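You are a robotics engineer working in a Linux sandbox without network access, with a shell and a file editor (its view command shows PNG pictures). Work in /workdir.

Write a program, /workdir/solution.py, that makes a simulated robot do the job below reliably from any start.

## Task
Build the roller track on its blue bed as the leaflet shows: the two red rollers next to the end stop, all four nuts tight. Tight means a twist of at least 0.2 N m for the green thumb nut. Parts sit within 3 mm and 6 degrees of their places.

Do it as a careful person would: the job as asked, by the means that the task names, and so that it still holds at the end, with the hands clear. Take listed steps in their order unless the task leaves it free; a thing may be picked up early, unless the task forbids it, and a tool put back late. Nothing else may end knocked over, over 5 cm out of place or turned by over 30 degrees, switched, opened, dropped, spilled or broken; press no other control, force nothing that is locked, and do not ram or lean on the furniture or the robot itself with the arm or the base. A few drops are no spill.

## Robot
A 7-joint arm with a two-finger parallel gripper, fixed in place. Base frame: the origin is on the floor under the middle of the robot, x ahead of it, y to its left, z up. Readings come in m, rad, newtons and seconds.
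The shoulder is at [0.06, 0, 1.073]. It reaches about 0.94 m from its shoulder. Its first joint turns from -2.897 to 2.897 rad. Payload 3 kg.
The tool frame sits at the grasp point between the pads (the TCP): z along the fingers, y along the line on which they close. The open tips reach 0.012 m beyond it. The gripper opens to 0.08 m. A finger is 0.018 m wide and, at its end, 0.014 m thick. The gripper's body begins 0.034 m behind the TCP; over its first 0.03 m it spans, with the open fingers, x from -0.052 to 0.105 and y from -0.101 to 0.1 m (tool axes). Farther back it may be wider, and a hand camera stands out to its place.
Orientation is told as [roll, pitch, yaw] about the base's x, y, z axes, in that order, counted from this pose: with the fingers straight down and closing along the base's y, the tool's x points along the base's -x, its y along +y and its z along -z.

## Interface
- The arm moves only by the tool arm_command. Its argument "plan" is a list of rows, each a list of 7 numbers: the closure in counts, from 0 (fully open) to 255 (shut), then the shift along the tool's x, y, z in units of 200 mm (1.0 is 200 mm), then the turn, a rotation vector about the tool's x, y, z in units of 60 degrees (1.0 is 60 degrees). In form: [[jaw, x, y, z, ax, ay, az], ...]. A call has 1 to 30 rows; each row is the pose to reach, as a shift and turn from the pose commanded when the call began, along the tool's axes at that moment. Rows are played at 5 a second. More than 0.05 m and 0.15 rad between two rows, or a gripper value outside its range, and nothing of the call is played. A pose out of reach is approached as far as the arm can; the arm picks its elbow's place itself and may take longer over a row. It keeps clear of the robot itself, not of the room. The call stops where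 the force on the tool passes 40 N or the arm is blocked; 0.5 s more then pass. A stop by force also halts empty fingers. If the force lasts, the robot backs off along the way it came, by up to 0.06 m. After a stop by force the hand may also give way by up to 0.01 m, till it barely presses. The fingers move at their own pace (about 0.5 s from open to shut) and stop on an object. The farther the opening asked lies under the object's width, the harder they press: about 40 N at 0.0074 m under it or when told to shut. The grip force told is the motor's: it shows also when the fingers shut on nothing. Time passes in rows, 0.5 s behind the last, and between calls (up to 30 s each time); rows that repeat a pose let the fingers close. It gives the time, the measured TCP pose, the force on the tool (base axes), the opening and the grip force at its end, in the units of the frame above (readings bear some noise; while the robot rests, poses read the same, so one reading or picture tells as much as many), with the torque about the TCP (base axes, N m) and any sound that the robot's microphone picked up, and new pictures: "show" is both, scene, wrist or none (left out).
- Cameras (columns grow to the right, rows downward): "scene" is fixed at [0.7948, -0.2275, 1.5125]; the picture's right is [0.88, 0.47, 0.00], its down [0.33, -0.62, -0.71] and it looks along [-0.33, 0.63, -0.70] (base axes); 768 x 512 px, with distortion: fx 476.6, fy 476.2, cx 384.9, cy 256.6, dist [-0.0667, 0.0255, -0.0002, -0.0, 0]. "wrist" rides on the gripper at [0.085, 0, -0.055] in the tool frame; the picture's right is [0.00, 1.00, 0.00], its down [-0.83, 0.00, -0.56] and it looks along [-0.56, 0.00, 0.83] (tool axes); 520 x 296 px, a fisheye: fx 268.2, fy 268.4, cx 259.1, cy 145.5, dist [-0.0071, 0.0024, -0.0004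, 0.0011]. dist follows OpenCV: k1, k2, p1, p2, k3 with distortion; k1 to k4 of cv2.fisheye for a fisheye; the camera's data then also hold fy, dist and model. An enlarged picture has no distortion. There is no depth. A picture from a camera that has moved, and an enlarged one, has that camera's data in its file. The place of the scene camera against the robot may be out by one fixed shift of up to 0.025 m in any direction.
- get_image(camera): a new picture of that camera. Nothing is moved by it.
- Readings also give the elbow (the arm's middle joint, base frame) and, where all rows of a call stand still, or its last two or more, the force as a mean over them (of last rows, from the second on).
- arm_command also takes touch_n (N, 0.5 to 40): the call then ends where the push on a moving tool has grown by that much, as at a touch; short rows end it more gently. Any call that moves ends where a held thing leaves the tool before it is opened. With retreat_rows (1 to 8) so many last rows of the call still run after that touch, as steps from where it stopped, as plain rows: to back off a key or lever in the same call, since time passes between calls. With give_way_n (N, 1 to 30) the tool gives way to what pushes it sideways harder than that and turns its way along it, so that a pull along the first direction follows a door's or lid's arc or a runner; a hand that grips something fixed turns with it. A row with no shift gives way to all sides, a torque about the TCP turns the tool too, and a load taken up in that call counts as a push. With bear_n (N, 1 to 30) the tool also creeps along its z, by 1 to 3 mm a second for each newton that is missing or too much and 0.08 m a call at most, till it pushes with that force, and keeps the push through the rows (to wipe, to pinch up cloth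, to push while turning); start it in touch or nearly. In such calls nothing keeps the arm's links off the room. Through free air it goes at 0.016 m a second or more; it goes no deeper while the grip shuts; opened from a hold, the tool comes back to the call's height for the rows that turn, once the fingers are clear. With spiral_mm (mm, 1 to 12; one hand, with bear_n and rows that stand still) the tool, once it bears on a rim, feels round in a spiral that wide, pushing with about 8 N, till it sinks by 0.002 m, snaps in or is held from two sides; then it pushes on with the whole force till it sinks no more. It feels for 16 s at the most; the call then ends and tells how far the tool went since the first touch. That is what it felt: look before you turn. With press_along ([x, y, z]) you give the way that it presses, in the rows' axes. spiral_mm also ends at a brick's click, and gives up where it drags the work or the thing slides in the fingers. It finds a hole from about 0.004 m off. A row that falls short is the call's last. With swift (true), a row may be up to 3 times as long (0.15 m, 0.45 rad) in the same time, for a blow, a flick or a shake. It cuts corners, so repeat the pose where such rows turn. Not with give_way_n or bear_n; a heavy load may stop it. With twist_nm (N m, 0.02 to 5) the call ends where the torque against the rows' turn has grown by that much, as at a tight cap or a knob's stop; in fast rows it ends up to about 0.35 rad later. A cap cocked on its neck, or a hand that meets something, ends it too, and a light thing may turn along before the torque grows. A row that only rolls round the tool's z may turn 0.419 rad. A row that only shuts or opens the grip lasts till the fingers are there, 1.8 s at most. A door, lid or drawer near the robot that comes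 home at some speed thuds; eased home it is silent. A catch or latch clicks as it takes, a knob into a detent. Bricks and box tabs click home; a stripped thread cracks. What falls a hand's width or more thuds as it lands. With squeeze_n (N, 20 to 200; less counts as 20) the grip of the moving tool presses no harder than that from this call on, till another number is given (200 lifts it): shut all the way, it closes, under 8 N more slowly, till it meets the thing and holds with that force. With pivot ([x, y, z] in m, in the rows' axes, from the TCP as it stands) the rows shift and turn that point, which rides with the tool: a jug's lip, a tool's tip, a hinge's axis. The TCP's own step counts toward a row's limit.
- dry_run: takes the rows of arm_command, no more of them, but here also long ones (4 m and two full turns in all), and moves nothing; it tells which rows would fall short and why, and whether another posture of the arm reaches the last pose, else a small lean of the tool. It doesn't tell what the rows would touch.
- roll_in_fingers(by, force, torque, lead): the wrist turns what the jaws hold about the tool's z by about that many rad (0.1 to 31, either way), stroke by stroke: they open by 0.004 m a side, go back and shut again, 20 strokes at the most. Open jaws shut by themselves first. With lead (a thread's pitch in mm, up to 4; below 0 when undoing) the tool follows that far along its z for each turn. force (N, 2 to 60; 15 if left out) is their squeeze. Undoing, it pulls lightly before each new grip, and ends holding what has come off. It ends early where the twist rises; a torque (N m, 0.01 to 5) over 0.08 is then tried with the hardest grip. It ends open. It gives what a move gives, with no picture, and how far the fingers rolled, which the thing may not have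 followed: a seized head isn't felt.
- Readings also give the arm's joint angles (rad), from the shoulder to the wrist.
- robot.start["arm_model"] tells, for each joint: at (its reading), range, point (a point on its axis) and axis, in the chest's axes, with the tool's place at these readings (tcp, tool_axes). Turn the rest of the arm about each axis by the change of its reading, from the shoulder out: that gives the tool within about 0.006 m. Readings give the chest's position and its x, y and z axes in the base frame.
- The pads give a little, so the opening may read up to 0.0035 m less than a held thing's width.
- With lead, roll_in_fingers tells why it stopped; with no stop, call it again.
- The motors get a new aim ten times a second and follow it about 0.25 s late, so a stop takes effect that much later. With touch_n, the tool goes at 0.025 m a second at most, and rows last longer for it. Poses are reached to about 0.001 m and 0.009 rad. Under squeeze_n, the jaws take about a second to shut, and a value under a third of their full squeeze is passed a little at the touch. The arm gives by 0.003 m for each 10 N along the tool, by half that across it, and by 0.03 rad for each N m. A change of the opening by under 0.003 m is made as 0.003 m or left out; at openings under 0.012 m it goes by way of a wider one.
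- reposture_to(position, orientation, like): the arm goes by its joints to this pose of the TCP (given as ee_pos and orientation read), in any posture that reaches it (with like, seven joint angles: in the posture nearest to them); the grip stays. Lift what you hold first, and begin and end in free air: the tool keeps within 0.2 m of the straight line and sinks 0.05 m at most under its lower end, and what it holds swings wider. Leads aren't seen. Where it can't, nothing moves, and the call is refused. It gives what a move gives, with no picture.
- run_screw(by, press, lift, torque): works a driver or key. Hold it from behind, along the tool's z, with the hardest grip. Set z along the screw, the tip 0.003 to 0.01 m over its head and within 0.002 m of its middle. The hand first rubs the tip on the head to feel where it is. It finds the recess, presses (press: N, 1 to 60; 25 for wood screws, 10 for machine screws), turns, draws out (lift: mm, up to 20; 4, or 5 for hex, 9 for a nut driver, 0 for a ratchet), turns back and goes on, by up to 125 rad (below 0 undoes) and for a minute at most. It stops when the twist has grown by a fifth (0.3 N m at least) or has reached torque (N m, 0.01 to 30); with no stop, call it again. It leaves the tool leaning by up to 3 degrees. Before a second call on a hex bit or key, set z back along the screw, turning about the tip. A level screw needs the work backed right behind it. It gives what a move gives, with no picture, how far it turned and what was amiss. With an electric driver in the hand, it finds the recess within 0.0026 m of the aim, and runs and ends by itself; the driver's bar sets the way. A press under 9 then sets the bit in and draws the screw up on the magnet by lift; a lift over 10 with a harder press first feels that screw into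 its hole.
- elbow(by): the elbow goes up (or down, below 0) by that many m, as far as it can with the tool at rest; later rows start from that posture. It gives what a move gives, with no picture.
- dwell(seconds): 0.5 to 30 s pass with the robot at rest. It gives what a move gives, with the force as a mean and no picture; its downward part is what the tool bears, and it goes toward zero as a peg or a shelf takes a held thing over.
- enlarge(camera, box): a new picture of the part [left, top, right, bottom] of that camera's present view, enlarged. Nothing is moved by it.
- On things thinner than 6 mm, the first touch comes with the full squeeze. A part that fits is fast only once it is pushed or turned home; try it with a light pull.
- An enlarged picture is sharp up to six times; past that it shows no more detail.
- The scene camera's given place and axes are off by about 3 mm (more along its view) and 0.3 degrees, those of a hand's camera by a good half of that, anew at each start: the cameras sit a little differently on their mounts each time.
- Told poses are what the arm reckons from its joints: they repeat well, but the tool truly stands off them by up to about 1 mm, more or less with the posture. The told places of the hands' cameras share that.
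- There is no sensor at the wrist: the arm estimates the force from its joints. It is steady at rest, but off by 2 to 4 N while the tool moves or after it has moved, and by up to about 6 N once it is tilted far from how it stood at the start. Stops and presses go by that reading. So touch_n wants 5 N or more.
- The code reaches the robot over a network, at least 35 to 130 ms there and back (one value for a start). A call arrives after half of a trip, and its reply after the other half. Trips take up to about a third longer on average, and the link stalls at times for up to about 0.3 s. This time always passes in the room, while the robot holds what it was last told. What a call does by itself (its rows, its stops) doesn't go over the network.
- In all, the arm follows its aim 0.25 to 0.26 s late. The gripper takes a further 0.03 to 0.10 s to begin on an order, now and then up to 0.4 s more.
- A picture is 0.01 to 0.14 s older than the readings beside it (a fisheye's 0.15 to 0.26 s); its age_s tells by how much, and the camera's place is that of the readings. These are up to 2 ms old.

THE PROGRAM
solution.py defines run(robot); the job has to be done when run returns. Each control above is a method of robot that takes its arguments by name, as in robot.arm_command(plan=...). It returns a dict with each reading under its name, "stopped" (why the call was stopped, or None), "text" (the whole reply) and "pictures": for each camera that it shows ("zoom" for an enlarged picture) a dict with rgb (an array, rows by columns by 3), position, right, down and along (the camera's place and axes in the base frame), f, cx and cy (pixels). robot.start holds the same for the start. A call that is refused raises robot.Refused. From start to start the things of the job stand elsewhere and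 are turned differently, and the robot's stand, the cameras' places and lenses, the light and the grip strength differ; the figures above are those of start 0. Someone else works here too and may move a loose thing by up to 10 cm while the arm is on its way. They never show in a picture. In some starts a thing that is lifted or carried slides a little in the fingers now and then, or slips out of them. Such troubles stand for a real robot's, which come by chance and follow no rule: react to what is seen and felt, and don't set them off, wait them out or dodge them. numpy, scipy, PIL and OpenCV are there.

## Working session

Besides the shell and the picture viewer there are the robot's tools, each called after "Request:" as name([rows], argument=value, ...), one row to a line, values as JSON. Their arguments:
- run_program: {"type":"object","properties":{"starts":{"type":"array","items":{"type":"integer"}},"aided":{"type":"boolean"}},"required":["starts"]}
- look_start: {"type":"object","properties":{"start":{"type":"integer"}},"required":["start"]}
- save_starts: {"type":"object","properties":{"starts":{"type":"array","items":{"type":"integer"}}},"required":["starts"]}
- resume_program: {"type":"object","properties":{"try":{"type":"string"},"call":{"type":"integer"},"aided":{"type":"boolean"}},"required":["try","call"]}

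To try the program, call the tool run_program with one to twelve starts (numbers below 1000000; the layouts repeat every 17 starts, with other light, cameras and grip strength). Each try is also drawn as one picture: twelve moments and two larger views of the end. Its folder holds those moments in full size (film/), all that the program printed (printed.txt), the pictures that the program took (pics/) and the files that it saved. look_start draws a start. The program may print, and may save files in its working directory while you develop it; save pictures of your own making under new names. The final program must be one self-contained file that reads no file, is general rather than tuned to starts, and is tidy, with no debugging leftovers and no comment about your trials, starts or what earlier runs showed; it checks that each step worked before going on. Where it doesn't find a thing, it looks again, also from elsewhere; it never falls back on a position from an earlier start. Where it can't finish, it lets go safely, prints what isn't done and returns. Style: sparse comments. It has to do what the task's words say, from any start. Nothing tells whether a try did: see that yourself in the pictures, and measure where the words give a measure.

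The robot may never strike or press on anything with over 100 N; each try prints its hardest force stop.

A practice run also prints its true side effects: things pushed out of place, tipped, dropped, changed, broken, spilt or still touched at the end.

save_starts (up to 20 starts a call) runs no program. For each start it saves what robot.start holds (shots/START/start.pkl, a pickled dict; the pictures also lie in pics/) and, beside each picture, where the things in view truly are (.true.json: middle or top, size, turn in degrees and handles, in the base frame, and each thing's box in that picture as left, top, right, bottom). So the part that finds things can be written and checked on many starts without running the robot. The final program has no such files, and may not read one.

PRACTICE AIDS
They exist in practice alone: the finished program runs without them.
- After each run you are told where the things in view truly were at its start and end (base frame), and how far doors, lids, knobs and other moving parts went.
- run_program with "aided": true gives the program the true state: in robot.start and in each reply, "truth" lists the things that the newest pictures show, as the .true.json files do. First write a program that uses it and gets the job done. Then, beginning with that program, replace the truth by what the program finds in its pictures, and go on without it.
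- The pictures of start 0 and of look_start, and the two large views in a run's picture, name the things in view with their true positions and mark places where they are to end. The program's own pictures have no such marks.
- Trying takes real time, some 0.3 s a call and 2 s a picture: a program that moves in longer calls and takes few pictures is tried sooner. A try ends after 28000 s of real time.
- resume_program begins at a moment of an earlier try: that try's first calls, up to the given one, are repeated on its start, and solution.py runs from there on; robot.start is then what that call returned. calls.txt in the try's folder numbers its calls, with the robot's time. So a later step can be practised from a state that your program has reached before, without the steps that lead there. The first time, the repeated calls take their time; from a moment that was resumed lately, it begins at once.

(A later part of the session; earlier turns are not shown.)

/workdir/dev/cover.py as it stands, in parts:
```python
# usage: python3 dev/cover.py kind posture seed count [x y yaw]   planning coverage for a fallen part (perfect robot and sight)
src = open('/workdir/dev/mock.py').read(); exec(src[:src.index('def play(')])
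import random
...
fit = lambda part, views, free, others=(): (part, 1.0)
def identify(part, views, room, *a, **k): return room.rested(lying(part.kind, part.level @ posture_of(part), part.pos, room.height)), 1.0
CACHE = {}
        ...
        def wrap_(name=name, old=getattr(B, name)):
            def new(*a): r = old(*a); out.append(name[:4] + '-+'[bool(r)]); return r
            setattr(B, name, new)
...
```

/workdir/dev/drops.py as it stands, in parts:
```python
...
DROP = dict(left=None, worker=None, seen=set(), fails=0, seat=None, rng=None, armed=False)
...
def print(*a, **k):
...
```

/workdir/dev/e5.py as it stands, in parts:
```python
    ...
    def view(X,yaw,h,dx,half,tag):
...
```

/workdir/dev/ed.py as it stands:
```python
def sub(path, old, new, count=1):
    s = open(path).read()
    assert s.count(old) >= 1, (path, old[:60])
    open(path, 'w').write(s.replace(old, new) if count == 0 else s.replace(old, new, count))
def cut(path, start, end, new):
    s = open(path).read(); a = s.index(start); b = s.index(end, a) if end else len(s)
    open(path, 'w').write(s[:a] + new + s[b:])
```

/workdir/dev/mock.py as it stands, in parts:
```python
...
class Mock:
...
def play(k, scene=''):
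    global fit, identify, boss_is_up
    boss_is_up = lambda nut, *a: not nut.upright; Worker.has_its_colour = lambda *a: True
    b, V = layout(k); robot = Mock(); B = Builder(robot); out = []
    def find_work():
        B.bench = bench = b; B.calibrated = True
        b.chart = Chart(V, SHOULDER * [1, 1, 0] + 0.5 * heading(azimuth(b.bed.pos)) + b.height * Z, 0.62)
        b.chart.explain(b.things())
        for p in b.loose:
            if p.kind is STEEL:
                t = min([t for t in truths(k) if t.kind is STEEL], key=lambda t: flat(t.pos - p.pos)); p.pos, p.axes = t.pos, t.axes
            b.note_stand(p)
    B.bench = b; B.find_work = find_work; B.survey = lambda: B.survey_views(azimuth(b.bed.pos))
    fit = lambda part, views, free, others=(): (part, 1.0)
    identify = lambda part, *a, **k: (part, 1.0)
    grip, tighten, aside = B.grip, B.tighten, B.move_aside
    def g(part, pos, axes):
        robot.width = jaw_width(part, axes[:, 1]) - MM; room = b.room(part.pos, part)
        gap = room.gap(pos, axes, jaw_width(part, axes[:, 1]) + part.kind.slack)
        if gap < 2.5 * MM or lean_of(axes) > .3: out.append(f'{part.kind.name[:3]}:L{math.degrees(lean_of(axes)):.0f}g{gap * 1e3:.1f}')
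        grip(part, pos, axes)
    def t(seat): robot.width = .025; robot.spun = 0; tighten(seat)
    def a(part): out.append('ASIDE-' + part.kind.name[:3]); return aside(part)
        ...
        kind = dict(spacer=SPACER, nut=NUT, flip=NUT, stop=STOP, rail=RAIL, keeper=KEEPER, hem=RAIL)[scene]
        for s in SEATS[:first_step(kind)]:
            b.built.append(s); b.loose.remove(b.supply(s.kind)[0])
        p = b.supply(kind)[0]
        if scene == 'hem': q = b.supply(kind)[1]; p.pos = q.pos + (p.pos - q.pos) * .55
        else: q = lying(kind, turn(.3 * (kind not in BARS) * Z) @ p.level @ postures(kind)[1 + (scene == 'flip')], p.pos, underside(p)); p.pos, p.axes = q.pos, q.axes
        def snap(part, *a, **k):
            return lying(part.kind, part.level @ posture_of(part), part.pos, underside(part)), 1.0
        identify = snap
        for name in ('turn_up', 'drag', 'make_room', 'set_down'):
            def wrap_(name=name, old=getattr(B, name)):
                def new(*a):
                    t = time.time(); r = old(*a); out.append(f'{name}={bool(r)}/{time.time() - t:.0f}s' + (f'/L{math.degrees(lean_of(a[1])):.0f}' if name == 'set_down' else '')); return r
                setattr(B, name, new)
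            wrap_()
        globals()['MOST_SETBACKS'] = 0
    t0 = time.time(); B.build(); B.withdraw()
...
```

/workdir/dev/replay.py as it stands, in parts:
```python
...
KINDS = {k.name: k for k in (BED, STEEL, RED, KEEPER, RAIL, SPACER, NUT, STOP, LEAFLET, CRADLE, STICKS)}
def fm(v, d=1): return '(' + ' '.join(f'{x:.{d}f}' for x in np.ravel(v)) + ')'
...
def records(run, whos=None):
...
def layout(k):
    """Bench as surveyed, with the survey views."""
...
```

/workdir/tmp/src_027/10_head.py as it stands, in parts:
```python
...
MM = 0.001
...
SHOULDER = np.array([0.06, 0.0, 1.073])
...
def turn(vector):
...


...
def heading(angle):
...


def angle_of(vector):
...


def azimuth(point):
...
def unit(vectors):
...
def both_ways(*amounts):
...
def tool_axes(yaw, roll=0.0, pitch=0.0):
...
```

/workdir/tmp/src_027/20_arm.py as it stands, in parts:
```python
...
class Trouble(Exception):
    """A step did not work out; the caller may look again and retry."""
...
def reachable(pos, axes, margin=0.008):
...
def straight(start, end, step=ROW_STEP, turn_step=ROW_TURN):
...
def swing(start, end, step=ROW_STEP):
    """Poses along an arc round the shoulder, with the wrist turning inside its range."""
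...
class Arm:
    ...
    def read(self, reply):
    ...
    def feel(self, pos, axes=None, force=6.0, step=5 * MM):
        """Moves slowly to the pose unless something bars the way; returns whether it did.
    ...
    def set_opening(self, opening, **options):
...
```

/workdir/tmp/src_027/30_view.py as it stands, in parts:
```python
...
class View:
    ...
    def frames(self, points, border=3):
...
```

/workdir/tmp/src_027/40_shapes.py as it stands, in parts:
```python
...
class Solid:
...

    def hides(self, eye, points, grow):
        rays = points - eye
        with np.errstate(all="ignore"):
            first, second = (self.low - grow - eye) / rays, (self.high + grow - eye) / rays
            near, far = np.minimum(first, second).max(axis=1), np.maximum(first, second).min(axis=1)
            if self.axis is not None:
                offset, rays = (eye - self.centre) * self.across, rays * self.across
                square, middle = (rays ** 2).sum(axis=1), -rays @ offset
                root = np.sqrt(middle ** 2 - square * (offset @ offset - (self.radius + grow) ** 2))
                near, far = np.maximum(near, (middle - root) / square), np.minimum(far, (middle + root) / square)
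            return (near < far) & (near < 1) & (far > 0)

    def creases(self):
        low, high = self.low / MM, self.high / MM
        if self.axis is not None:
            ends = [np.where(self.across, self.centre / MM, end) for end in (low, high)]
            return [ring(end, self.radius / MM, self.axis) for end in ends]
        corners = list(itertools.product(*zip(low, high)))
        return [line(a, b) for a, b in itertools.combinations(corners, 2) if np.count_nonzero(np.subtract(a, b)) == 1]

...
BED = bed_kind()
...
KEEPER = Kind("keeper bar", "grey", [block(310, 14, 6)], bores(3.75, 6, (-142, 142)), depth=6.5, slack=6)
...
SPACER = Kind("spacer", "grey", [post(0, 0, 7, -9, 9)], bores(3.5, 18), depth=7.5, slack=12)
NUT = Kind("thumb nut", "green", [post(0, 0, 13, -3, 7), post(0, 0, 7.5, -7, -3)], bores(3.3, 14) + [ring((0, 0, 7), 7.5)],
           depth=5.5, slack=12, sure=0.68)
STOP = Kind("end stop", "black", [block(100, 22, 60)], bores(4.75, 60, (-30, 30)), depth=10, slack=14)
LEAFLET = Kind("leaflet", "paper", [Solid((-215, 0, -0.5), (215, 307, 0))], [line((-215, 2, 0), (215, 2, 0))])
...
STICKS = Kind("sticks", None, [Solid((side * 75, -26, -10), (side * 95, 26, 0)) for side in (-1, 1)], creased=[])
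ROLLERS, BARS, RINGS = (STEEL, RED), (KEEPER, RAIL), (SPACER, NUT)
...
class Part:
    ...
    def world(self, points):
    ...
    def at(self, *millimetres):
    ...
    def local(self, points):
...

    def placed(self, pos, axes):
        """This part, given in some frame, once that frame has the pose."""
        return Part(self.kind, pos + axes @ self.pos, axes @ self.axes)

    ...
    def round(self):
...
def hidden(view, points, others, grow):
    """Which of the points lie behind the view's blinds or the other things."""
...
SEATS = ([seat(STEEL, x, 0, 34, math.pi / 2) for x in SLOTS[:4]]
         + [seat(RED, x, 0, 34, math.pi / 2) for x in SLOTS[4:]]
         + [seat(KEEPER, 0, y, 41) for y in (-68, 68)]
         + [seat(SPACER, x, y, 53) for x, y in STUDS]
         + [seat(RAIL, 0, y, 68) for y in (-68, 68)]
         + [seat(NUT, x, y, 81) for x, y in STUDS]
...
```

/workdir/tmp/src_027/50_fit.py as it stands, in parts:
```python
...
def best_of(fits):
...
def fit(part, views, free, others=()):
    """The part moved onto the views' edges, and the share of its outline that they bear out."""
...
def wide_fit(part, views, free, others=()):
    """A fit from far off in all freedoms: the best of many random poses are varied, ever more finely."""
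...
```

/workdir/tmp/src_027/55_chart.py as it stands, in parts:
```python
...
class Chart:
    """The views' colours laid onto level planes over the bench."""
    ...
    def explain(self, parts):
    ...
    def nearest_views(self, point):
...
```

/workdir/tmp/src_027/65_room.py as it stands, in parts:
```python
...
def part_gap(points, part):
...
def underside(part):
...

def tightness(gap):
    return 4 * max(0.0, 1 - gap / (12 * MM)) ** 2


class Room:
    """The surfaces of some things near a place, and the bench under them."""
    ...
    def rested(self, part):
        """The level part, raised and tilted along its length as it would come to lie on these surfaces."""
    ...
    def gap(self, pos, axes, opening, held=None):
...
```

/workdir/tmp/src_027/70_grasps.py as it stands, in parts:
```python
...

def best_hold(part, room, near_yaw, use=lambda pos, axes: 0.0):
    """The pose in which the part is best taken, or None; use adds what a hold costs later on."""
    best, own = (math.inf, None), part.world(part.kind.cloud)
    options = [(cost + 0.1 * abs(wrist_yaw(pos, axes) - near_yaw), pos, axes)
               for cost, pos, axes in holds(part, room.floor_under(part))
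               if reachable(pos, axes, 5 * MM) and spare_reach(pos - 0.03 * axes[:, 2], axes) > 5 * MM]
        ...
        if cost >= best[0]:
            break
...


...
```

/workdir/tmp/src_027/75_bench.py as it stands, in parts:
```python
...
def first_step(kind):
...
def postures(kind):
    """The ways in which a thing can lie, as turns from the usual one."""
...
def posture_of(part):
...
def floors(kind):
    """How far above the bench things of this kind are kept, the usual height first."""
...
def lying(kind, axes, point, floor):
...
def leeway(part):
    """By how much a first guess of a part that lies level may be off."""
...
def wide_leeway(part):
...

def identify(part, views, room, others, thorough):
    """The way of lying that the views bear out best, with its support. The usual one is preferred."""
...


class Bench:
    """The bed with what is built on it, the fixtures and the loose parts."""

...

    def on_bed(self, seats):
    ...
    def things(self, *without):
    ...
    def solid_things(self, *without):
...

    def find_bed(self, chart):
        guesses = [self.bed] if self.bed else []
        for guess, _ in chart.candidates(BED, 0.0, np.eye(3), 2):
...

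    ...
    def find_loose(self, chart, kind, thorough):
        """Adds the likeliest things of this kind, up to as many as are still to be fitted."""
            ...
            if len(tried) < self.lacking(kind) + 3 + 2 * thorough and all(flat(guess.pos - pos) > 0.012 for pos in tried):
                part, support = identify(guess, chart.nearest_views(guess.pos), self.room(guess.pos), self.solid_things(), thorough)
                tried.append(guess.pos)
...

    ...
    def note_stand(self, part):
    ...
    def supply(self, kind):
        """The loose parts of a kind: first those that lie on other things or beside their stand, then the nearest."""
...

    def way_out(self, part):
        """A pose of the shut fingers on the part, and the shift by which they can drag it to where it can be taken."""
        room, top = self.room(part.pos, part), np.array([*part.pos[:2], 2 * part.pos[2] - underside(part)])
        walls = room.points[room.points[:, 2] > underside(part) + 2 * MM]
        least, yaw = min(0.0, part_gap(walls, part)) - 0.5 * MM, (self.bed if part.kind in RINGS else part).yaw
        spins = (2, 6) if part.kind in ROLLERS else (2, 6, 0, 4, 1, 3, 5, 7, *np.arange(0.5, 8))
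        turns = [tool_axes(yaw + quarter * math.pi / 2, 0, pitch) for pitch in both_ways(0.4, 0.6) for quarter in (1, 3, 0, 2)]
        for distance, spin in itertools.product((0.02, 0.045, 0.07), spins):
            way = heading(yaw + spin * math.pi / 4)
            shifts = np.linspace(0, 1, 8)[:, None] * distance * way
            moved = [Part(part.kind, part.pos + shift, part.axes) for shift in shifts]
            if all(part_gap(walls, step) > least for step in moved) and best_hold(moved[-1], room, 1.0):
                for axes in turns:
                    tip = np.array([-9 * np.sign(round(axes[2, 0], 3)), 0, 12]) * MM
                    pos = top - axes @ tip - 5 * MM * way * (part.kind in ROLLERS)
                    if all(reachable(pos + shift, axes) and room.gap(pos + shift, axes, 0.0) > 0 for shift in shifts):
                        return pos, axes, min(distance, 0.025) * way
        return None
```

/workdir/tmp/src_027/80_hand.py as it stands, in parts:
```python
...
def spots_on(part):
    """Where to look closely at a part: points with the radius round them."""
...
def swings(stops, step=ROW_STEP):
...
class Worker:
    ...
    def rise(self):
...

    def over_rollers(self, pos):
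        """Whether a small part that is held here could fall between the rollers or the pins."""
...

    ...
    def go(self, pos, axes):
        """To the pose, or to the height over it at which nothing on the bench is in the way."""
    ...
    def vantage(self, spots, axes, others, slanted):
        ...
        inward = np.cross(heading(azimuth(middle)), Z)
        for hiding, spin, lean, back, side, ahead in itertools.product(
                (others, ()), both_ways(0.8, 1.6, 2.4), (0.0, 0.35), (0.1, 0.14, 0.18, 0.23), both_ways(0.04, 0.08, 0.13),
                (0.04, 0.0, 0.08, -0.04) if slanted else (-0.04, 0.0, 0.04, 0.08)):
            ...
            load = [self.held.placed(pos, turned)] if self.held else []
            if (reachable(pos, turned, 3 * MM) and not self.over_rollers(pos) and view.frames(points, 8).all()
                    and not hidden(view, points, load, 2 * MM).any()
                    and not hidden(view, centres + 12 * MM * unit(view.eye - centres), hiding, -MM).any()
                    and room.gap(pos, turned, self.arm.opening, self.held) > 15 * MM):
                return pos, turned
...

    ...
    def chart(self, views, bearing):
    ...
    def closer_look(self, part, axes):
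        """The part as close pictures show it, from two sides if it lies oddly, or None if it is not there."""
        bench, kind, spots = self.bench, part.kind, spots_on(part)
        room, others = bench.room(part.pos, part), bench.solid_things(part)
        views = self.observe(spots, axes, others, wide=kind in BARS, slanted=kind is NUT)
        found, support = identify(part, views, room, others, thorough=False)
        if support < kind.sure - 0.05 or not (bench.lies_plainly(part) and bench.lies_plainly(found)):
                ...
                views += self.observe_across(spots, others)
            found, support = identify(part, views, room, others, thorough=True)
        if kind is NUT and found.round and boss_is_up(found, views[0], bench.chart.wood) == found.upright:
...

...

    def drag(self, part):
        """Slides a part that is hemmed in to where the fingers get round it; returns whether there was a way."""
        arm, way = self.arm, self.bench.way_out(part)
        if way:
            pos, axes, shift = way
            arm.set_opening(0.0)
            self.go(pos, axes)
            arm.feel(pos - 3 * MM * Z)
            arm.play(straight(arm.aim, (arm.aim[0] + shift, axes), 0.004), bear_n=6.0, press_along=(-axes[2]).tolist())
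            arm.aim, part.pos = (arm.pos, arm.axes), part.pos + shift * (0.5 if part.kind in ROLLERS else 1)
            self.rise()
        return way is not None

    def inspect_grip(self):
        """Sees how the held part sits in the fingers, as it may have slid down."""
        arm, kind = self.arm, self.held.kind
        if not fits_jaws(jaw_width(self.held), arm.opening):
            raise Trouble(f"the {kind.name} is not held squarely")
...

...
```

```bash
cd /workdir; cat > tmp/e1.py <<'E'
exec(open('dev/ed.py').read())
sub('src/40_shapes.py', '''    def creases(self):
''', '''    def encloses(self, points, grow):
        offsets = points - self.centre
        boxed = (np.abs(offsets) < self.half + grow).all(axis=1)
        return boxed if self.axis is None else boxed & (np.linalg.norm(offsets * self.across, axis=1) < self.radius + grow)

    def creases(self):
''')
sub('src/40_shapes.py', '''    def placed(self, pos, axes):
''', '''    def shifted(self, shift):
        return Part(self.kind, self.pos + shift, self.axes)

    def placed(self, pos, axes):
''')
sub('src/40_shapes.py', '''    def hides(self, eye, points, grow):
        eye, points = self.local(eye)''', '''    def encloses(self, points, grow=0.0):
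        points = self.local(points)
        return np.any([solid.encloses(points, grow) for solid in self.kind.solids], axis=0)

    def hides(self, eye, points, grow):
        eye, points = self.local(eye)''')
cut('src/75_bench.py', 'def identify(part', 'class Bench:', '')
sub('src/75_bench.py', '''    def find_bed(self, chart):
''', '''    def could_lie(self, part, *without):
        """Whether the part neither floats nor is sunk into the bench or the track."""
        lift, core = underside(part) - self.height, part.world(part.kind.cloud * (1, 0.5, 0.5))
        bearers = self.things(self.leaflet, *without)
        return (lift > -3 * MM and sum(thing.encloses(core).mean() for thing in [self.bed, *self.on_bed(self.built)]) < 0.08
                and (lift < 0.03 or any(thing.encloses(part.world(part.kind.cloud), 4 * MM).any() for thing in bearers)))

    def identify(self, part, views, thorough):
        """The way of lying that the views bear out best, with its support. The usual one is preferred."""
        kind, room, others, fits = part.kind, self.room(part.pos, part), self.solid_things(part), []

        def add(found, support):
            fits.append((found, (support - 0.05 * bool(fits)) * self.could_lie(found, part)))

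        spins = np.arange({SPACER: 4, NUT: 8}.get(kind, 1)) * math.pi / 4
        turns = [turn(spin * Z) @ part.level @ posture for rank, posture in enumerate(postures(kind))
                 for spin in (spins if rank == 1 else [0.0])]
        level = [lying(kind, axes, part.pos, self.height + floor) for axes in turns for floor in floors(kind)]
        for guess in level[:None if thorough or kind in BARS else len(floors(kind))]:
            add(*fit(guess, views, leeway(guess), others))
        if thorough and best_of(fits)[1] < kind.sure - 0.05:
            rests = [room.rested(lying(kind, axes, part.pos, self.height)) for axes in turns[::1 + (kind in RINGS)]]
            for guess in (part, *rests):
                add(*wide_fit(guess, views, wide_leeway(guess), others))
        return best_of(fits)

    def find_bed(self, chart):
''')
sub('src/75_bench.py', "identify(guess, chart.nearest_views(guess.pos), self.room(guess.pos), self.solid_things(), thorough)", "self.identify(guess, chart.nearest_views(guess.pos), thorough)")
sub('src/80_hand.py', '''        bench, kind, spots = self.bench, part.kind, spots_on(part)
        room, others = bench.room(part.pos, part), bench.solid_things(part)
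''', '''        bench, kind, spots, others = self.bench, part.kind, spots_on(part), self.bench.solid_things(part)
''')
sub('src/80_hand.py', "identify(part, views, room, others, thorough=False)", "bench.identify(part, views, thorough=False)")
sub('src/80_hand.py', "identify(part, views, room, others, thorough=True)", "bench.identify(part, views, thorough=True)")
E
python3 tmp/e1.py
cat > tmp/t5.py <<'E'
exec(open('/workdir/dev/replay.py').read())
b, V = layout(7)
for s in SEATS:
    [p] = b.on_bed([s]); core = p.world(p.kind.cloud * (1, .5, .5))
    if s is SEATS[first_step(s.kind)]: print(s.kind.name, len(core), round(sum(t.encloses(core).mean() for t in [b.bed, *b.on_bed(b.built)]), 3), b.could_lie(p))
    b.built.append(s)
for r in records('027_start434', ('find_',)):
    if r['call'] in (375, 447) and r['part'].kind is KEEPER:
        bed = [o for o in r['others'] if o.kind is BED][0]
        print(r['call'], r['who'], fm(bed.local(r['part'].pos) * 1e3, 0), r['part'].upright, fm(bed.local(r['res'].pos) * 1e3, 0), f"{r['q']:.2f}", len(r['views']))
E
python3 tmp/t5.py | head -60
```

```text
steel roller 1888 0.034 True
red roller 1888 0.034 True
keeper bar 1266 0.014 True
spacer 130 0.046 True
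guide rail 1698 0.011 True
thumb nut 213 0.07 True
end stop 2226 0.008 True
375 find_still (4 -209 13) True (4 -208 13) 0.98 2
375 find_loose (-4 -66 14) True (-2 -79 12) 0.85 3
375 find_loose (-4 -66 4) True (-0 -71 3) 0.97 3
375 find_loose (-4 -66 18) False (-2 -67 17) 0.52 3
375 find_loose (-4 -66 8) False (-0 -72 7) 0.76 3
375 find_loose (-4 -82 14) True (1 -75 12) 0.59 3
375 find_loose (-4 -82 4) True (-1 -70 3) 0.84 3
375 find_loose (-4 -82 18) False (4 -87 17) 0.36 3
375 find_loose (-4 -82 8) False (1 -79 6) 0.46 3
375 find_loose (6 -64 3) False (6 -65 2) 0.93 3
375 find_loose (10 -56 60) True (10 -55 60) 0.61 3
375 find_loose (9 -70 40) False (9 -70 40) 0.74 3
375 find_loose (-1 -9 14) True (-2 -16 14) 0.59 3
375 find_loose (-1 -9 4) True (-0 -10 4) 0.59 3
375 find_loose (-1 -9 18) False (-2 -13 17) 0.55 3
375 find_loose (-1 -9 8) False (-1 -7 7) 0.49 3
375 find_loose (11 -30 31) True (11 -30 31) 0.71 3
375 find_loose (11 -30 31) True (11 -30 31) 0.71 3
375 find_loose (-5 -25 29) False (-5 -25 29) 0.51 3
375 find_loose (-5 -42 14) True (-2 -34 14) 0.51 3
375 find_loose (-5 -42 4) True (-1 -29 5) 0.70 3
375 find_loose (-5 -42 18) False (-4 -31 18) 0.50 3
375 find_loose (-5 -42 8) False (-1 -48 7) 0.73 3
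375 find_loose (-1 -41 45) True (-2 -42 45) 0.93 3
375 find_loose (-2 -46 50) True (-3 -46 49) 0.95 3
375 find_loose (-3 -44 48) True (-2 -44 48) 0.94 3
375 find_loose (-10 -98 14) True (-3 -91 13) 0.37 3
375 find_loose (-10 -98 4) True (-1 -84 3) 0.42 3
375 find_loose (-10 -98 18) False (-4 -88 18) 0.38 3
375 find_loose (-10 -98 8) False (-1 -81 7) 0.43 3
375 find_loose (0 -83 33) True (1 -83 33) 0.62 3
375 find_loose (2 -72 13) True (2 -72 12) 0.67 3
375 find_loose (-3 -78 12) False (-2 -78 12) 0.68 3
375 find_loose (11 -95 14) True (11 -90 13) 0.40 3
375 find_loose (11 -95 4) True (11 -84 3) 0.44 3
375 find_loose (11 -95 18) False (17 -88 18) 0.39 3
375 find_loose (11 -95 8) False (7 -80 8) 0.45 3
375 find_loose (1 -77 20) False (1 -77 19) 0.58 3
375 find_loose (-0 -74 17) True (1 -74 16) 0.69 3
375 find_loose (24 -82 16) False (24 -83 16) 0.57 3
447 find_still (8 -68 18) False (8 -68 18) 0.41 4
447 find_loose (34 -77 14) True (33 -79 12) 0.72 4
447 find_loose (34 -77 4) True (33 -71 3) 0.93 4
447 find_loose (34 -77 18) False (26 -91 16) 0.50 4
447 find_loose (34 -77 8) False (31 -84 6) 0.54 4
447 find_loose (195 127 14) True (193 121 12) 0.68 4
447 find_loose (195 127 4) True (194 126 4) 0.81 4
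447 find_loose (195 127 18) False (191 120 17) 0.54 4
447 find_loose (195 127 8) False (183 119 4) 0.45 4
447 find_loose (193 127 9) True (193 127 9) 0.80 4
447 find_loose (195 120 16) True (195 121 16) 0.62 4
447 find_loose (186 126 8) True (186 126 9) 0.73 4
447 find_loose (83 125 14) True (83 126 13) 0.66 4
```

```bash
cd /workdir; sed -i 's/sum(thing.encloses(core).mean() for/sum(thing.encloses(core, -MM).mean() for/; s/def encloses(self, points, grow=0.0):/def encloses(self, points, grow):/' src/75_bench.py src/40_shapes.py
cat > dev/restock.py <<'E'
# usage: python3 dev/restock.py run:call ...   replays the search for a missing part in a survey
exec(open('/workdir/dev/replay.py').read())
import re
def restock(run, call):
    R = [r for r in records(run, ('find_',)) if r['call'] == call]
    bedr = max((r for r in R if r['who'] == 'find_bed'), key=lambda r: r['q']); L = [r for r in R if r['who'] == 'find_loose']
    if not L: return print(run, call, 'nothing lacking')
    b = Bench(); b.bed = bedr['res']; kind = L[0]['part'].kind
    log = open(f'/workdir/runs/{run}/log.txt').read()
    b.height = float(re.findall(r'calibrate mount.*point\(\S+ \S+ (\S+)\)', log)[-1]) / 1e3 - .018
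    for o in L[0]['others']:
        if o.kind is LEAFLET: b.leaflet = o
        elif o.kind is not BED:
            s = [s for s in SEATS if s.kind is o.kind and np.linalg.norm(b.bed.world(s.pos) - o.pos) < 1e-5]
            (b.built.append(s[0]) if s else b.loose.append(o))
    D = [m for m in re.finditer(r'\[(\d+)\] DROP (.*?) d\d+ from.*? at\((.*?)\) ->(.*)', log) if int(m.group(1)) < call]
    if D and KINDS[D[-1].group(2)] is kind: b.dropped = Part(kind, b.bed.at(*map(float, D[-1].group(3).split())), b.bed.axes @ turn((math.pi / 2 if kind in ROLLERS + (STOP,) else 0) * Z))
    V = bedr['views']; b.chart = chart = Chart(V, SHOULDER * [1, 1, 0] + 0.5 * heading(azimuth(b.bed.pos)) + b.height * Z, 0.62)
    chart.explain(b.solid_things()); chart.on_bench |= (np.abs(b.bed.local(chart.places)[..., :2]) < (0.22, 0.11)).all(axis=2)
    for p in b.loose: b.note_stand(p)
    n = len(b.loose); t = time.time(); b.find_loose(chart, kind, True)
    print(run, call, kind.name, *[fm(b.bed.local(p.pos) * 1e3, 0) + '!' * (not p.upright) for p in b.loose[n:]], '| true', D and D[-1].group(4), f'{time.time() - t:.0f}s', flush=True)
for a in sys.argv[1:]:
    run, call = a.split(':'); restock('027_start' + run, int(call))
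E
(python3 dev/restock.py 434:375 434:447 432:363 440:695 440:1257 > tmp/o1.txt 2>&1 &) ; python3 dev/restock.py 439:1369 439:1402 439:213 444:262 440:1287; sleep 20; cat tmp/o1.txt
```

```text
027_start439 1369 thumb nut (155 79 14)! | true  57s
027_start439 1402 thumb nut (162 79 8)! | true  57s
027_start439 213 steel roller (-77 115 15) | true  steel (-78 116 16)90 46s
027_start444 262 red roller (43 149 15) | true  red br(44 150 15)90 16s
027_start440 1287 thumb nut (169 13 15)! | true  63s
027_start434 375 keeper bar (-2 -79 12) | true  keeper(-3 -48 50)0 70s
027_start434 447 keeper bar (-3 -48 51) | true  keeper(-3 -48 50)0 86s
027_start432 363 keeper bar (-8 -105 7) | true  keeper(-9 -103 2)0 62s
027_start440 695 spacer (130 151 31)! | true  short (171 67 18)0 63s
```

```bash
cd /workdir; cat > tmp/e2.py <<'E'
exec(open('dev/ed.py').read())
cut('src/75_bench.py', '    def could_lie(', '    def identify(', '''    def could_lie(self, part, *without):
        """Whether the part neither floats nor is sunk into the bench or the track."""
        lift, cloud = underside(part) - self.height, part.kind.cloud
        sunk = sum(thing.encloses(part.world(cloud * (1, 0.85, 0.5)), -MM).mean() for thing in [self.bed, *self.on_bed(self.built)])
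        borne = (lift < max(floors(part.kind)) + 10 * MM
                 or any(thing.encloses(part.world(cloud), 4 * MM).any() for thing in self.things(self.leaflet, *without)))
        return borne and lift > -3 * MM and sunk < 0.08

''')
cut('src/75_bench.py', '    def way_out(', None, '''    def way_out(self, part):
        """The first stretch of a straight way on which the part can be dragged to where it can be taken.

        Gives its shift, and the pose and the stroke of the fingers. Rings give way to larger parts.
        """
        light = [other for other in self.loose if other.kind in RINGS and part.kind not in RINGS]
        room, firm = (Room(self.things(part, *without), self.height, part.pos, 0.45) for without in ((), light))
        walls = firm.points[firm.points[:, 2] > underside(part) + 2 * MM]
        least = min(0.0, part_gap(walls, part)) - MM
        ways = [heading(part.yaw + quarter * math.pi / 2) for quarter in (1, 3, 0, 2) if not part.round]
        ways += [heading(self.bed.yaw + spin * math.pi / 4) for spin in (2, 6, 0, 4, 1, 3, 5, 7, *np.arange(0.5, 8))]
        for distance in (0.02, 0.045, 0.07, 0.11, 0.16, 0.22):
            steps = np.linspace(0, distance, 16)
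            ways = [way for way in ways if all(part_gap(walls, part.shifted(step * way)) > least for step in steps)]
            for way in ways:
                plan = dragging(part, min(distance, 0.07) * way, room)
                if plan and best_hold(part.shifted(distance * way), room, 1.0):
                    return plan
        return None
''')
s = open('src/70_grasps.py').read()
open('src/70_grasps.py', 'w').write(s.rstrip('\n') + '''


def dragging(part, shift, room):
    """How shut fingers that bear on the part can shift it: its shift, their pose and their stroke, or None."""
    along, across = part.level.T[:2]
    if part.kind in ROLLERS:
        # Sideways it rolls, so the fingers go twice as far, and no farther than their tips are wide.
        shift = shift * min(1.0, 12 * MM / max(abs(shift @ across), 1e-6))
    rolled = (shift @ across) * across * (part.kind in ROLLERS)
    top = np.array([*part.pos[:2], 2 * part.pos[2] - underside(part)]) - 0.4 * rolled
    yaw, lengthwise = angle_of(shift) if part.round else part.yaw, abs(unit(shift) @ along) > 0.95
    slides = both_ways(0.25, 0.6) if lengthwise and part.kind in ROLLERS + BARS else [0.0]
    for pitch, slide, quarter in itertools.product(both_ways(0.2, 0.4, 0.6), slides, (1, 3, 0, 2)):
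        axes = tool_axes(yaw + quarter * math.pi / 2, 0, pitch)
        pos = top + slide * part.kind.half[0] * along - axes @ (-9 * np.sign(pitch), 0, 12) * MM
        path = pos + np.linspace(0, 1, 8)[:, None] * (shift + rolled)
        if all(reachable(at, axes) and room.gap(at, axes, 0.0) > 0 for at in (*path, pos + 0.02 * Z, path[-1] + 0.02 * Z)):
            return shift, (pos, axes), shift + rolled
    return None
''')
cut('src/80_hand.py', '    def drag(', '    def inspect_grip(', '''    def drag(self, part):
        """Slides a part that is hemmed in toward where the fingers get round it; returns whether there was a way."""
        arm, way = self.arm, self.bench.way_out(part)
        if way:
            shift, (pos, axes), stroke = way
            arm.set_opening(0.0)
            self.go(pos, axes)
            arm.feel(pos - 3 * MM * Z)
            if arm.pos[2] > pos[2] + 5 * MM:
                raise Trouble(f"the fingers did not get down to the {part.kind.name}")
            bearing = dict(bear_n=6.0 if part.kind in RINGS else 12.0, press_along=(-axes[2]).tolist())
            arm.play([arm.aim] * 3 + straight(arm.aim, (arm.aim[0] + stroke, axes), 0.004), **bearing)
            arm.aim, part.pos = (arm.pos, arm.axes), part.pos + shift
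            self.rise()
        return way is not None

''')
cut('src/80_hand.py', '    def over_rollers(', '    def go(', '''    def is_risky(self, pos):
        """Whether the held part, if it fell here, would get between the rollers or the pins, or behind the bed."""
        if not (self.held and self.held.kind in RINGS + ROLLERS):
            return False
        x, y, _ = self.bench.bed.local(pos) / MM
        if self.held.kind in ROLLERS:
            return x > -180 and y > 8
        return (abs(x) < 134 and abs(y) < 85) or (-160 < x < 200 and abs(y) < 55)

    def routes(self, start, end):
        """The stops of the ways to the end, the best first. Rings go round the bed, rollers along its middle."""
        if not any(self.is_risky(pos) for pos, _ in swing(start, end, 0.01)):
            return [[start, end]]
        height, vias = min(start[0][2], end[0][2]), []
        for x, y in [(-195, -10), (-50, -8)] if self.held.kind in ROLLERS else itertools.product((-180, 225), (-110, 90)):
            via = np.array([*self.bench.bed.at(x, y, 0)[:2], height])
            vias.append((via, end[1] if reachable(via, end[1]) else turn((azimuth(via) - azimuth(end[0])) * Z) @ end[1]))
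        ways = [[start, *stops, end] for count in range(3) for stops in itertools.permutations(vias, count)]
        return sorted(ways, key=lambda stops: sum(1 + 20 * self.is_risky(pos) for pos, _ in swings(stops, 0.015)))

''')
sub('src/80_hand.py', '''        for hiding, spin, lean, back, side, ahead in itertools.product(
                (others, ()), both_ways''', '''        for choosy, spin, lean, back, side, ahead in itertools.product(
                (True, False), both_ways''')
sub('src/80_hand.py', '''            if (reachable(pos, turned, 3 * MM) and not self.over_rollers(pos) and view.frames(points, 8).all()
                    and not hidden(view, points, load, 2 * MM).any()
                    and not hidden(view, centres + 12 * MM * unit(view.eye - centres), hiding, -MM).any()
''', '''            fronts = centres + 12 * MM * unit(view.eye - centres)
            if (reachable(pos, turned, 3 * MM) and view.frames(points, 8).all() and not hidden(view, points, load, 2 * MM).any()
                    and not (choosy and (self.is_risky(pos) or hidden(view, fronts, others, -MM).any()))
''')
sub('dev/mock.py', "global fit, identify, boss_is_up", "global fit, boss_is_up")
sub('dev/mock.py', "identify = lambda part, *a, **k: (part, 1.0)", "Bench.identify = lambda self, part, *a, **k: (part, 1.0)")
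sub('dev/mock.py', "def snap(part,", "def snap(self, part,")
sub('dev/mock.py', "identify = snap", "Bench.identify = snap")
sub('dev/cover.py', "def identify(part, views, room, *a, **k): return room.rested(lying(part.kind, part.level @ posture_of(part), part.pos, room.height)), 1.0",
 "Bench.identify = lambda self, part, *a, **k: (self.room(part.pos, part).rested(lying(part.kind, part.level @ posture_of(part), part.pos, self.height)), 1.0)")
E
python3 tmp/e2.py; python3 - <<'E'
exec(open('/workdir/dev/replay.py').read())
for p in (.4, -.4):
    a = tool_axes(0.3, 0, p); print(p, np.sign(round(a[2, 0], 3)))
E
(for y in -87 -103; do K=7 python3 dev/cover.py keeper 0 1 1 0 $y 0;  K=2 python3 dev/cover.py keeper 0 1 1 4 $y 0; K=11 python3 dev/cover.py keeper 0 1 1 24 $y 0; done > tmp/o1.txt 2>&1 &) ; K=14 python3 dev/cover.py nut 2 1 1 67 113 0; K=14 python3 dev/cover.py steel 0 1 1 -13 125 0.45;  K=2 python3 dev/cover.py red 0 1 1 44 130 0; cat tmp/o1.txt
```

```text
0.4 1.0
-0.4 -1.0
ok   L14 thu up2- bed(67 113 8) r0.73 yaw0.00 turn- g10/13 make+ g45/10 turn+ g30/9 turn+ g0/6 77s
ok   L14 ste up2 bed(-13 125 15) r0.74 yaw0.45 g15/12 18s
Still running in the background as job /tmp/bash_jobs.1000/7a7cb063bbd2 (pid 11046).
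```

```bash
cd /workdir; sleep 60; cat tmp/o1.txt; cat /tmp/bash_jobs.1000/7a7cb063bbd2/stdout; ps aux | grep cover | head
```

```text
FAIL L7 kee up2 bed(0 -87 4) r0.55 yaw0.00 drag- make- no keeper bar can be taken 41s
FAIL L2 kee up2 bed(4 -87 10) r0.55 yaw0.00 drag+ make+ drag- make- no keeper bar can be taken 60s
FAIL L11 kee up2 bed(24 -87 4) r0.62 yaw0.00 drag- make- no keeper bar can be taken 63s
ok   L7 kee up2 bed(0 -103 14) r0.54 yaw0.00 drag+ make+ drag+ make+ g18/21 114s
ok   L2 kee up2 bed(4 -103 24) r0.54 yaw0.00 g4/11 2s
ok   L11 kee up2 bed(24 -103 4) r0.60 yaw0.00 drag+ make+ drag+ make+ g3/5 78s
0.4 1.0
-0.4 -1.0
ok   L14 thu up2- bed(67 113 8) r0.73 yaw0.00 turn- g10/13 make+ g45/10 turn+ g30/9 turn+ g0/6 77s
ok   L14 ste up2 bed(-13 125 15) r0.74 yaw0.45 g15/12 18s
agent    11111  0.0  0.0   4320  2648 ?        S    03:17   0:00 grep cover
```

```bash
cd /workdir; pkill -f cover.py; cat > tmp/t6.py <<'E'
exec(open('/workdir/dev/replay.py').read())
k, kind, x, y, yaw = int(sys.argv[1]), globals()[sys.argv[2]], *map(float, sys.argv[3:6])
b, V = layout(k)
for p in b.loose: b.note_stand(p)
for s in SEATS[:first_step(kind)]: b.built.append(s); b.loose.remove(b.supply(s.kind)[0])
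b.loose.remove(b.supply(kind)[0])
print('leaf', fm(b.bed.local(b.leaflet.pos) * 1e3, 0), *[p.kind.name[:3] + fm(b.bed.local(p.pos)[:2] * 1e3, 0) for p in b.loose + [s for s in b.stands if s.kind is STICKS]])
q = lying(kind, turn((b.bed.yaw + yaw) * Z), b.bed.at(x, y, 0), b.height); b.loose.append(q)
_d, _h = dragging, best_hold
def dragging(part, shift, room):
    t = time.time(); r = _d(part, shift, room); print('  drag', fm(shift @ b.bed.axes * 1e3, 0), bool(r), f'{time.time() - t:.1f}s'); return r
def best_hold(part, *a, **k):
    t = time.time(); r = _h(part, *a, **k); print('    hold', fm(b.bed.local(part.pos) * 1e3, 0), bool(r), f'{time.time() - t:.1f}s'); return r
print(bool(b.way_out(q)))
E
python3 tmp/t6.py 7 KEEPER 0 -87 0 | tail -32; python3 tmp/t6.py 11 KEEPER 24 -87 0 | (head -1; tail -8)
```

```text
    hold (20 -87 4) False 3.7s
  drag (-20 -0 0) True 0.1s
    hold (-20 -87 4) False 2.7s
  drag (20 0 0) True 0.1s
    hold (20 -87 4) False 3.3s
  drag (-20 -0 0) True 0.1s
    hold (-20 -87 4) False 2.7s
  drag (-18 -8 0) True 0.1s
    hold (-18 -95 4) False 2.8s
  drag (18 -8 0) True 0.1s
    hold (18 -95 4) False 3.2s
  drag (45 -0 0) False 1.6s
  drag (-45 0 0) False 1.6s
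  drag (45 -0 0) False 1.7s
  drag (-45 0 0) False 1.7s
  drag (70 0 0) False 1.7s
  drag (-70 -0 0) False 1.6s
  drag (70 0 0) False 1.6s
  drag (-70 -0 0) False 1.6s
  drag (70 0 0) False 1.6s
  drag (-70 -0 0) False 1.6s
  drag (70 0 0) False 1.6s
  drag (-70 -0 0) False 1.7s
  drag (70 0 0) False 1.7s
  drag (-70 -0 0) False 1.6s
  drag (70 0 0) False 1.6s
  drag (-70 -0 0) False 1.6s
  drag (70 0 0) False 1.7s
  drag (-70 -0 0) False 1.7s
  drag (70 0 0) False 1.7s
  drag (-70 -0 0) False 1.7s
False
leaf (56 161 1) gui(80 -146) gui(77 -182) thu(252 -122) thu(234 -51) thu(329 -71) thu(341 -125) end(470 -233) kee(74 -217) spa(213 -128) spa(358 -272) spa(448 -71) spa(397 26) sti(80 -146) sti(77 -182) sti(71 -252) sti(74 -217)
```

```bash
cd /workdir; cat > tmp/e3.py <<'E'
exec(open('dev/ed.py').read())
sub('src/70_grasps.py', "slides = both_ways(0.25, 0.6) if", "slides = both_ways(0.12, 0.25, 0.4, 0.55, 0.7) if")
sub('src/70_grasps.py', "use=lambda pos, axes: 0.0):", "use=lambda pos, axes: 0.0, most_cost=math.inf):")
sub('src/70_grasps.py', "best, own = (math.inf, None), part.world", "best, own = (most_cost, None), part.world")
sub('src/75_bench.py', "min(distance, 0.07) * way", "min(distance, 0.05) * way")
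sub('src/75_bench.py', "best_hold(part.shifted(distance * way), room, 1.0)", "best_hold(part.shifted(distance * way), room, 1.0, most_cost=7.0)")
sub('src/70_grasps.py', "np.linspace(0, 1, 8)[:, None] * (shift + rolled)", "np.linspace(0, 1, 6)[:, None] * (shift + rolled)")
E
python3 tmp/e3.py; (timeout 500 python3 tmp/t6.py 7 KEEPER 0 -87 0 | (head -1; tail -8); timeout 200 python3 tmp/t6.py 11 KEEPER 24 -87 0 | tail -8) > tmp/o1.txt &  timeout 500 python3 tmp/t6.py 2 RED 44 130 0 | tail -32; wait; cat tmp/o1.txt
```

```text
    hold (2 147 14) False 6.9s
  drag (-42 -17 0) True 0.0s
    hold (2 113 14) False 9.9s
  drag (-17 -42 0) True 0.0s
    hold (27 88 14) False 10.9s
  drag (17 -42 0) True 0.0s
    hold (61 88 14) False 10.2s
  drag (42 -17 0) True 0.0s
    hold (86 113 14) False 8.2s
  drag (50 -0 0) True 0.0s
    hold (114 130 14) False 6.4s
  drag (-50 0 0) True 0.0s
    hold (-26 130 14) False 8.6s
  drag (50 -0 0) True 0.0s
    hold (114 130 14) False 6.3s
  drag (-50 0 0) True 0.0s
    hold (-26 130 14) False 9.0s
  drag (-46 -19 0) True 0.0s
    hold (-21 103 14) False 10.9s
  drag (46 -19 0) True 0.1s
    hold (109 103 14) False 8.5s
  drag (50 -0 0) True 0.0s
    hold (154 130 14) False 5.2s
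  drag (-50 0 0) True 0.0s
    hold (-66 130 14) False 8.4s
  drag (50 -0 0) True 0.0s
    hold (154 130 14) False 4.9s
  drag (-50 0 0) True 0.0s
    hold (-66 130 14) False 8.1s
  drag (50 -0 0) True 0.1s
    hold (204 130 14) True 1.1s
True
leaf (-12 146 0) gui(-23 -165) gui(-22 -129) thu(182 -153) thu(265 64) thu(256 -53) thu(382 192) end(440 -27) kee(-23 -200) spa(224 -107) spa(269 -137) spa(348 -12) spa(305 118) sti(-23 -165) sti(-22 -129) sti(-23 -235) sti(-23 -200)
    hold (-86 -87 4) False 0.9s
  drag (50 0 0) True 0.4s
    hold (134 -87 4) False 0.9s
  drag (-50 -0 0) True 0.1s
    hold (-86 -87 4) False 0.9s
  drag (50 0 0) True 0.4s
    hold (184 -87 4) True 0.4s
True
```

```bash
cd /workdir; (timeout 560 python3 dev/mock.py 0 4 13 3 > tmp/o1.txt 2>&1 &) ; for a in "7 0 -87" "2 4 -84" "11 24 -87" "9 -10 -95"; do set -- $a; K=$1 timeout 200 python3 dev/cover.py keeper 0 1 1 $2 $3 0; done; cat tmp/o1.txt
```

```text
FAIL L7 kee up2 bed(0 -87 4) r0.55 yaw0.00 drag+ make+ drag+ make+ drag- make- no keeper bar can be taken 49s
ok   L2 kee up2 bed(4 -84 41) r0.56 yaw0.00 g0/10 1s
ok   L11 kee up2 bed(24 -87 4) r0.62 yaw0.00 drag+ make+ drag+ make+ drag+ make+ g7/12 53s
ok   L9 kee up2 bed(-10 -95 17) r0.55 yaw0.00 drag+ make+ drag+ make+ drag+ make+ drag+ make+ g7/13 55s
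0  19 calls581 reach5 ASIDE-red red:L20g1.4 ste:L31g1.2 spa:L30g10.4 60s
4  19 calls582 reach6 ste:L18g1.3 spa:L20g21.3 ASIDE-end spa:L30g25.5 thu:L20g21.3 thu:L30g25.5 52s
```

```bash
cd /workdir; timeout 300 python3 tmp/t6.py 7 KEEPER 100 -87 0 > tmp/o2.txt; head -1 tmp/o2.txt; tail -12 tmp/o2.txt; cat tmp/o1.txt; ls dev
```

```text
leaf (-12 146 0) gui(-23 -165) gui(-22 -129) thu(182 -153) thu(265 64) thu(256 -53) thu(382 192) end(440 -27) kee(-23 -200) spa(224 -107) spa(269 -137) spa(348 -12) spa(305 118) sti(-23 -165) sti(-22 -129) sti(-23 -235) sti(-23 -200)
    hold (30 -87 4) False 0.5s
  drag (50 0 0) True 1.5s
    hold (210 -87 4) False 0.6s
  drag (-50 -0 0) True 0.3s
    hold (-10 -87 4) False 0.4s
  drag (50 0 0) True 1.5s
    hold (210 -87 4) False 0.5s
  drag (-50 -0 0) True 0.3s
    hold (-10 -87 4) False 0.4s
  drag (50 0 0) True 1.4s
    hold (260 -87 4) True 0.2s
True
0  19 calls581 reach5 ASIDE-red red:L20g1.4 ste:L31g1.2 spa:L30g10.4 60s
4  19 calls582 reach6 ste:L18g1.3 spa:L20g21.3 ASIDE-end spa:L30g25.5 thu:L20g21.3 thu:L30g25.5 52s
13  19 calls561 reach18 thu:L20g7.8 65s
cal.py
cases.py
cover.py
data.py
drops.py
dropsum.py
e1.py
e2.py
e3.py
e4.py
e5.py
e6.py
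ed.py
elbow.py
geo.py
geo2.py
geo3.py
hand.py
leaf.py
lenient.py
lg.py
lib0.py
log.py
logarm.py
m.py
m1.py
m2.py
m3.py
m4.py
m5.py
mock.py
mont.py
replay.py
restock.py
slips.py
survey_only.py
t_bed.py
t_det.py
t_fit.py
t_roll.py
vis0.py
```

```bash
cd /workdir; python3 - <<'E'
exec(open('dev/ed.py').read())
sub('dev/cover.py', "out.append(name[:4] + '-+'[bool(r)]); return r", "out.append(name[:4] + '-+'[bool(r)] + (fm(b.bed.local(a[0].pos) * 1e3, 0) if name == 'drag' else '')); return r")
E
K=7 timeout 200 python3 dev/cover.py keeper 0 1 1 0 -87 0 & timeout 500 python3 dev/cover.py rail 01 5 6; wait
```

```text
ok   L12 gui up1 bed(81 -141 17) r0.43 yaw-3.13 g10/4 turn+ g0/3 3s
ok   L9 gui up2 bed(-8 -84 49) r0.56 yaw2.85 g15/3 1s
ok   L4 gui up1 bed(33 -106 14) r0.63 yaw-3.01 g12/16 turn+ g0/3 2s
ok   L8 gui up2 bed(32 20 54) r0.64 yaw-2.91 g0/7 1s
ok   L2 gui up2 bed(49 -20 54) r0.63 yaw3.13 g0/3 1s
ok   L7 gui up2 bed(13 -90 50) r0.55 yaw2.94 g16/3 0s
FAIL L7 kee up2 bed(0 -87 4) r0.55 yaw0.00 drag+(-50 -87 4) make+ drag+(-100 -87 4) make+ drag-(-100 -87 20) make- no keeper bar can be taken 48s
```

```bash
cd /workdir; python3 - <<'E'
exec(open('dev/ed.py').read())
sub('src/75_bench.py', '''        walls = firm.points[firm.points[:, 2] > underside(part) + 2 * MM]
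''', '''        heights = firm.points[:, 2]
        walls = firm.points[(heights > underside(part) + 2 * MM) & (heights < topside(part) + 3 * MM)]
        walls[:, 2] = part.pos[2]
''')
sub('src/65_room.py', '''def tightness(gap):''', '''def topside(part):
    return 2 * part.pos[2] - underside(part)


def tightness(gap):''')
sub('src/70_grasps.py', "2 * part.pos[2] - underside(part)])", "topside(part)])")
E
(K=7 timeout 200 python3 dev/cover.py keeper 0 1 1 0 -87 0;  K=2 timeout 200 python3 dev/cover.py keeper 0 1 1 4 -90 0; K=1 timeout 200 python3 dev/cover.py rail 0 1 1 4 -90 0) & timeout 500 python3 dev/cover.py keeper 0 6 14; wait
```

```text
ok   L12 kee up2 bed(3 -139 35) r0.43 yaw2.59 g6/5 0s
ok   L7 kee up2 bed(11 -97 43) r0.54 yaw-2.63 g6/9 1s
ok   L8 kee up2 bed(-1 -224 14) r0.40 yaw-2.94 g0/5 1s
ok   L8 kee up2 bed(-20 -129 27) r0.49 yaw-2.86 g0/10 1s
ok   L15 kee up2 bed(35 -166 26) r0.42 yaw-2.66 g0/10 1s
ok   L14 kee up2 bed(14 -106 25) r0.51 yaw3.07 g4/11 1s
ok   L15 kee up2 bed(-11 -81 51) r0.50 yaw-3.02 g15/11 1s
ok   L14 kee up2 bed(47 -168 26) r0.45 yaw3.02 g1/12 1s
ok   L9 kee up2 bed(-34 -119 33) r0.53 yaw-2.83 g4/5 1s
ok   L0 kee up2 bed(41 -143 26) r0.56 yaw2.80 g0/10 1s
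ok   L11 kee up2 bed(63 -219 22) r0.49 yaw2.16 g6/5 0s
FAIL L7 kee up2 bed(0 -87 4) r0.55 yaw0.00 drag-(0 -87 4) make- no keeper bar can be taken 17s
ok   L1 kee up2 bed(-118 -147 30) r0.57 yaw3.04 g1/6 1s
ok   L9 kee up2 bed(-15 -98 41) r0.55 yaw2.75 g6/11 1s
ok   L1 kee up2 bed(53 -54 51) r0.63 yaw-2.82 g0/10 1s
ok   L2 kee up2 bed(4 -90 16) r0.55 yaw0.00 drag+(54 -90 16) make+ drag+(104 -90 10) make+ drag+(154 -90 3) make+ g0/10 45s
ok   L1 gui up2 bed(4 -90 17) r0.60 yaw0.00 drag+(4 -135 17) make+ g0/3 17s
```

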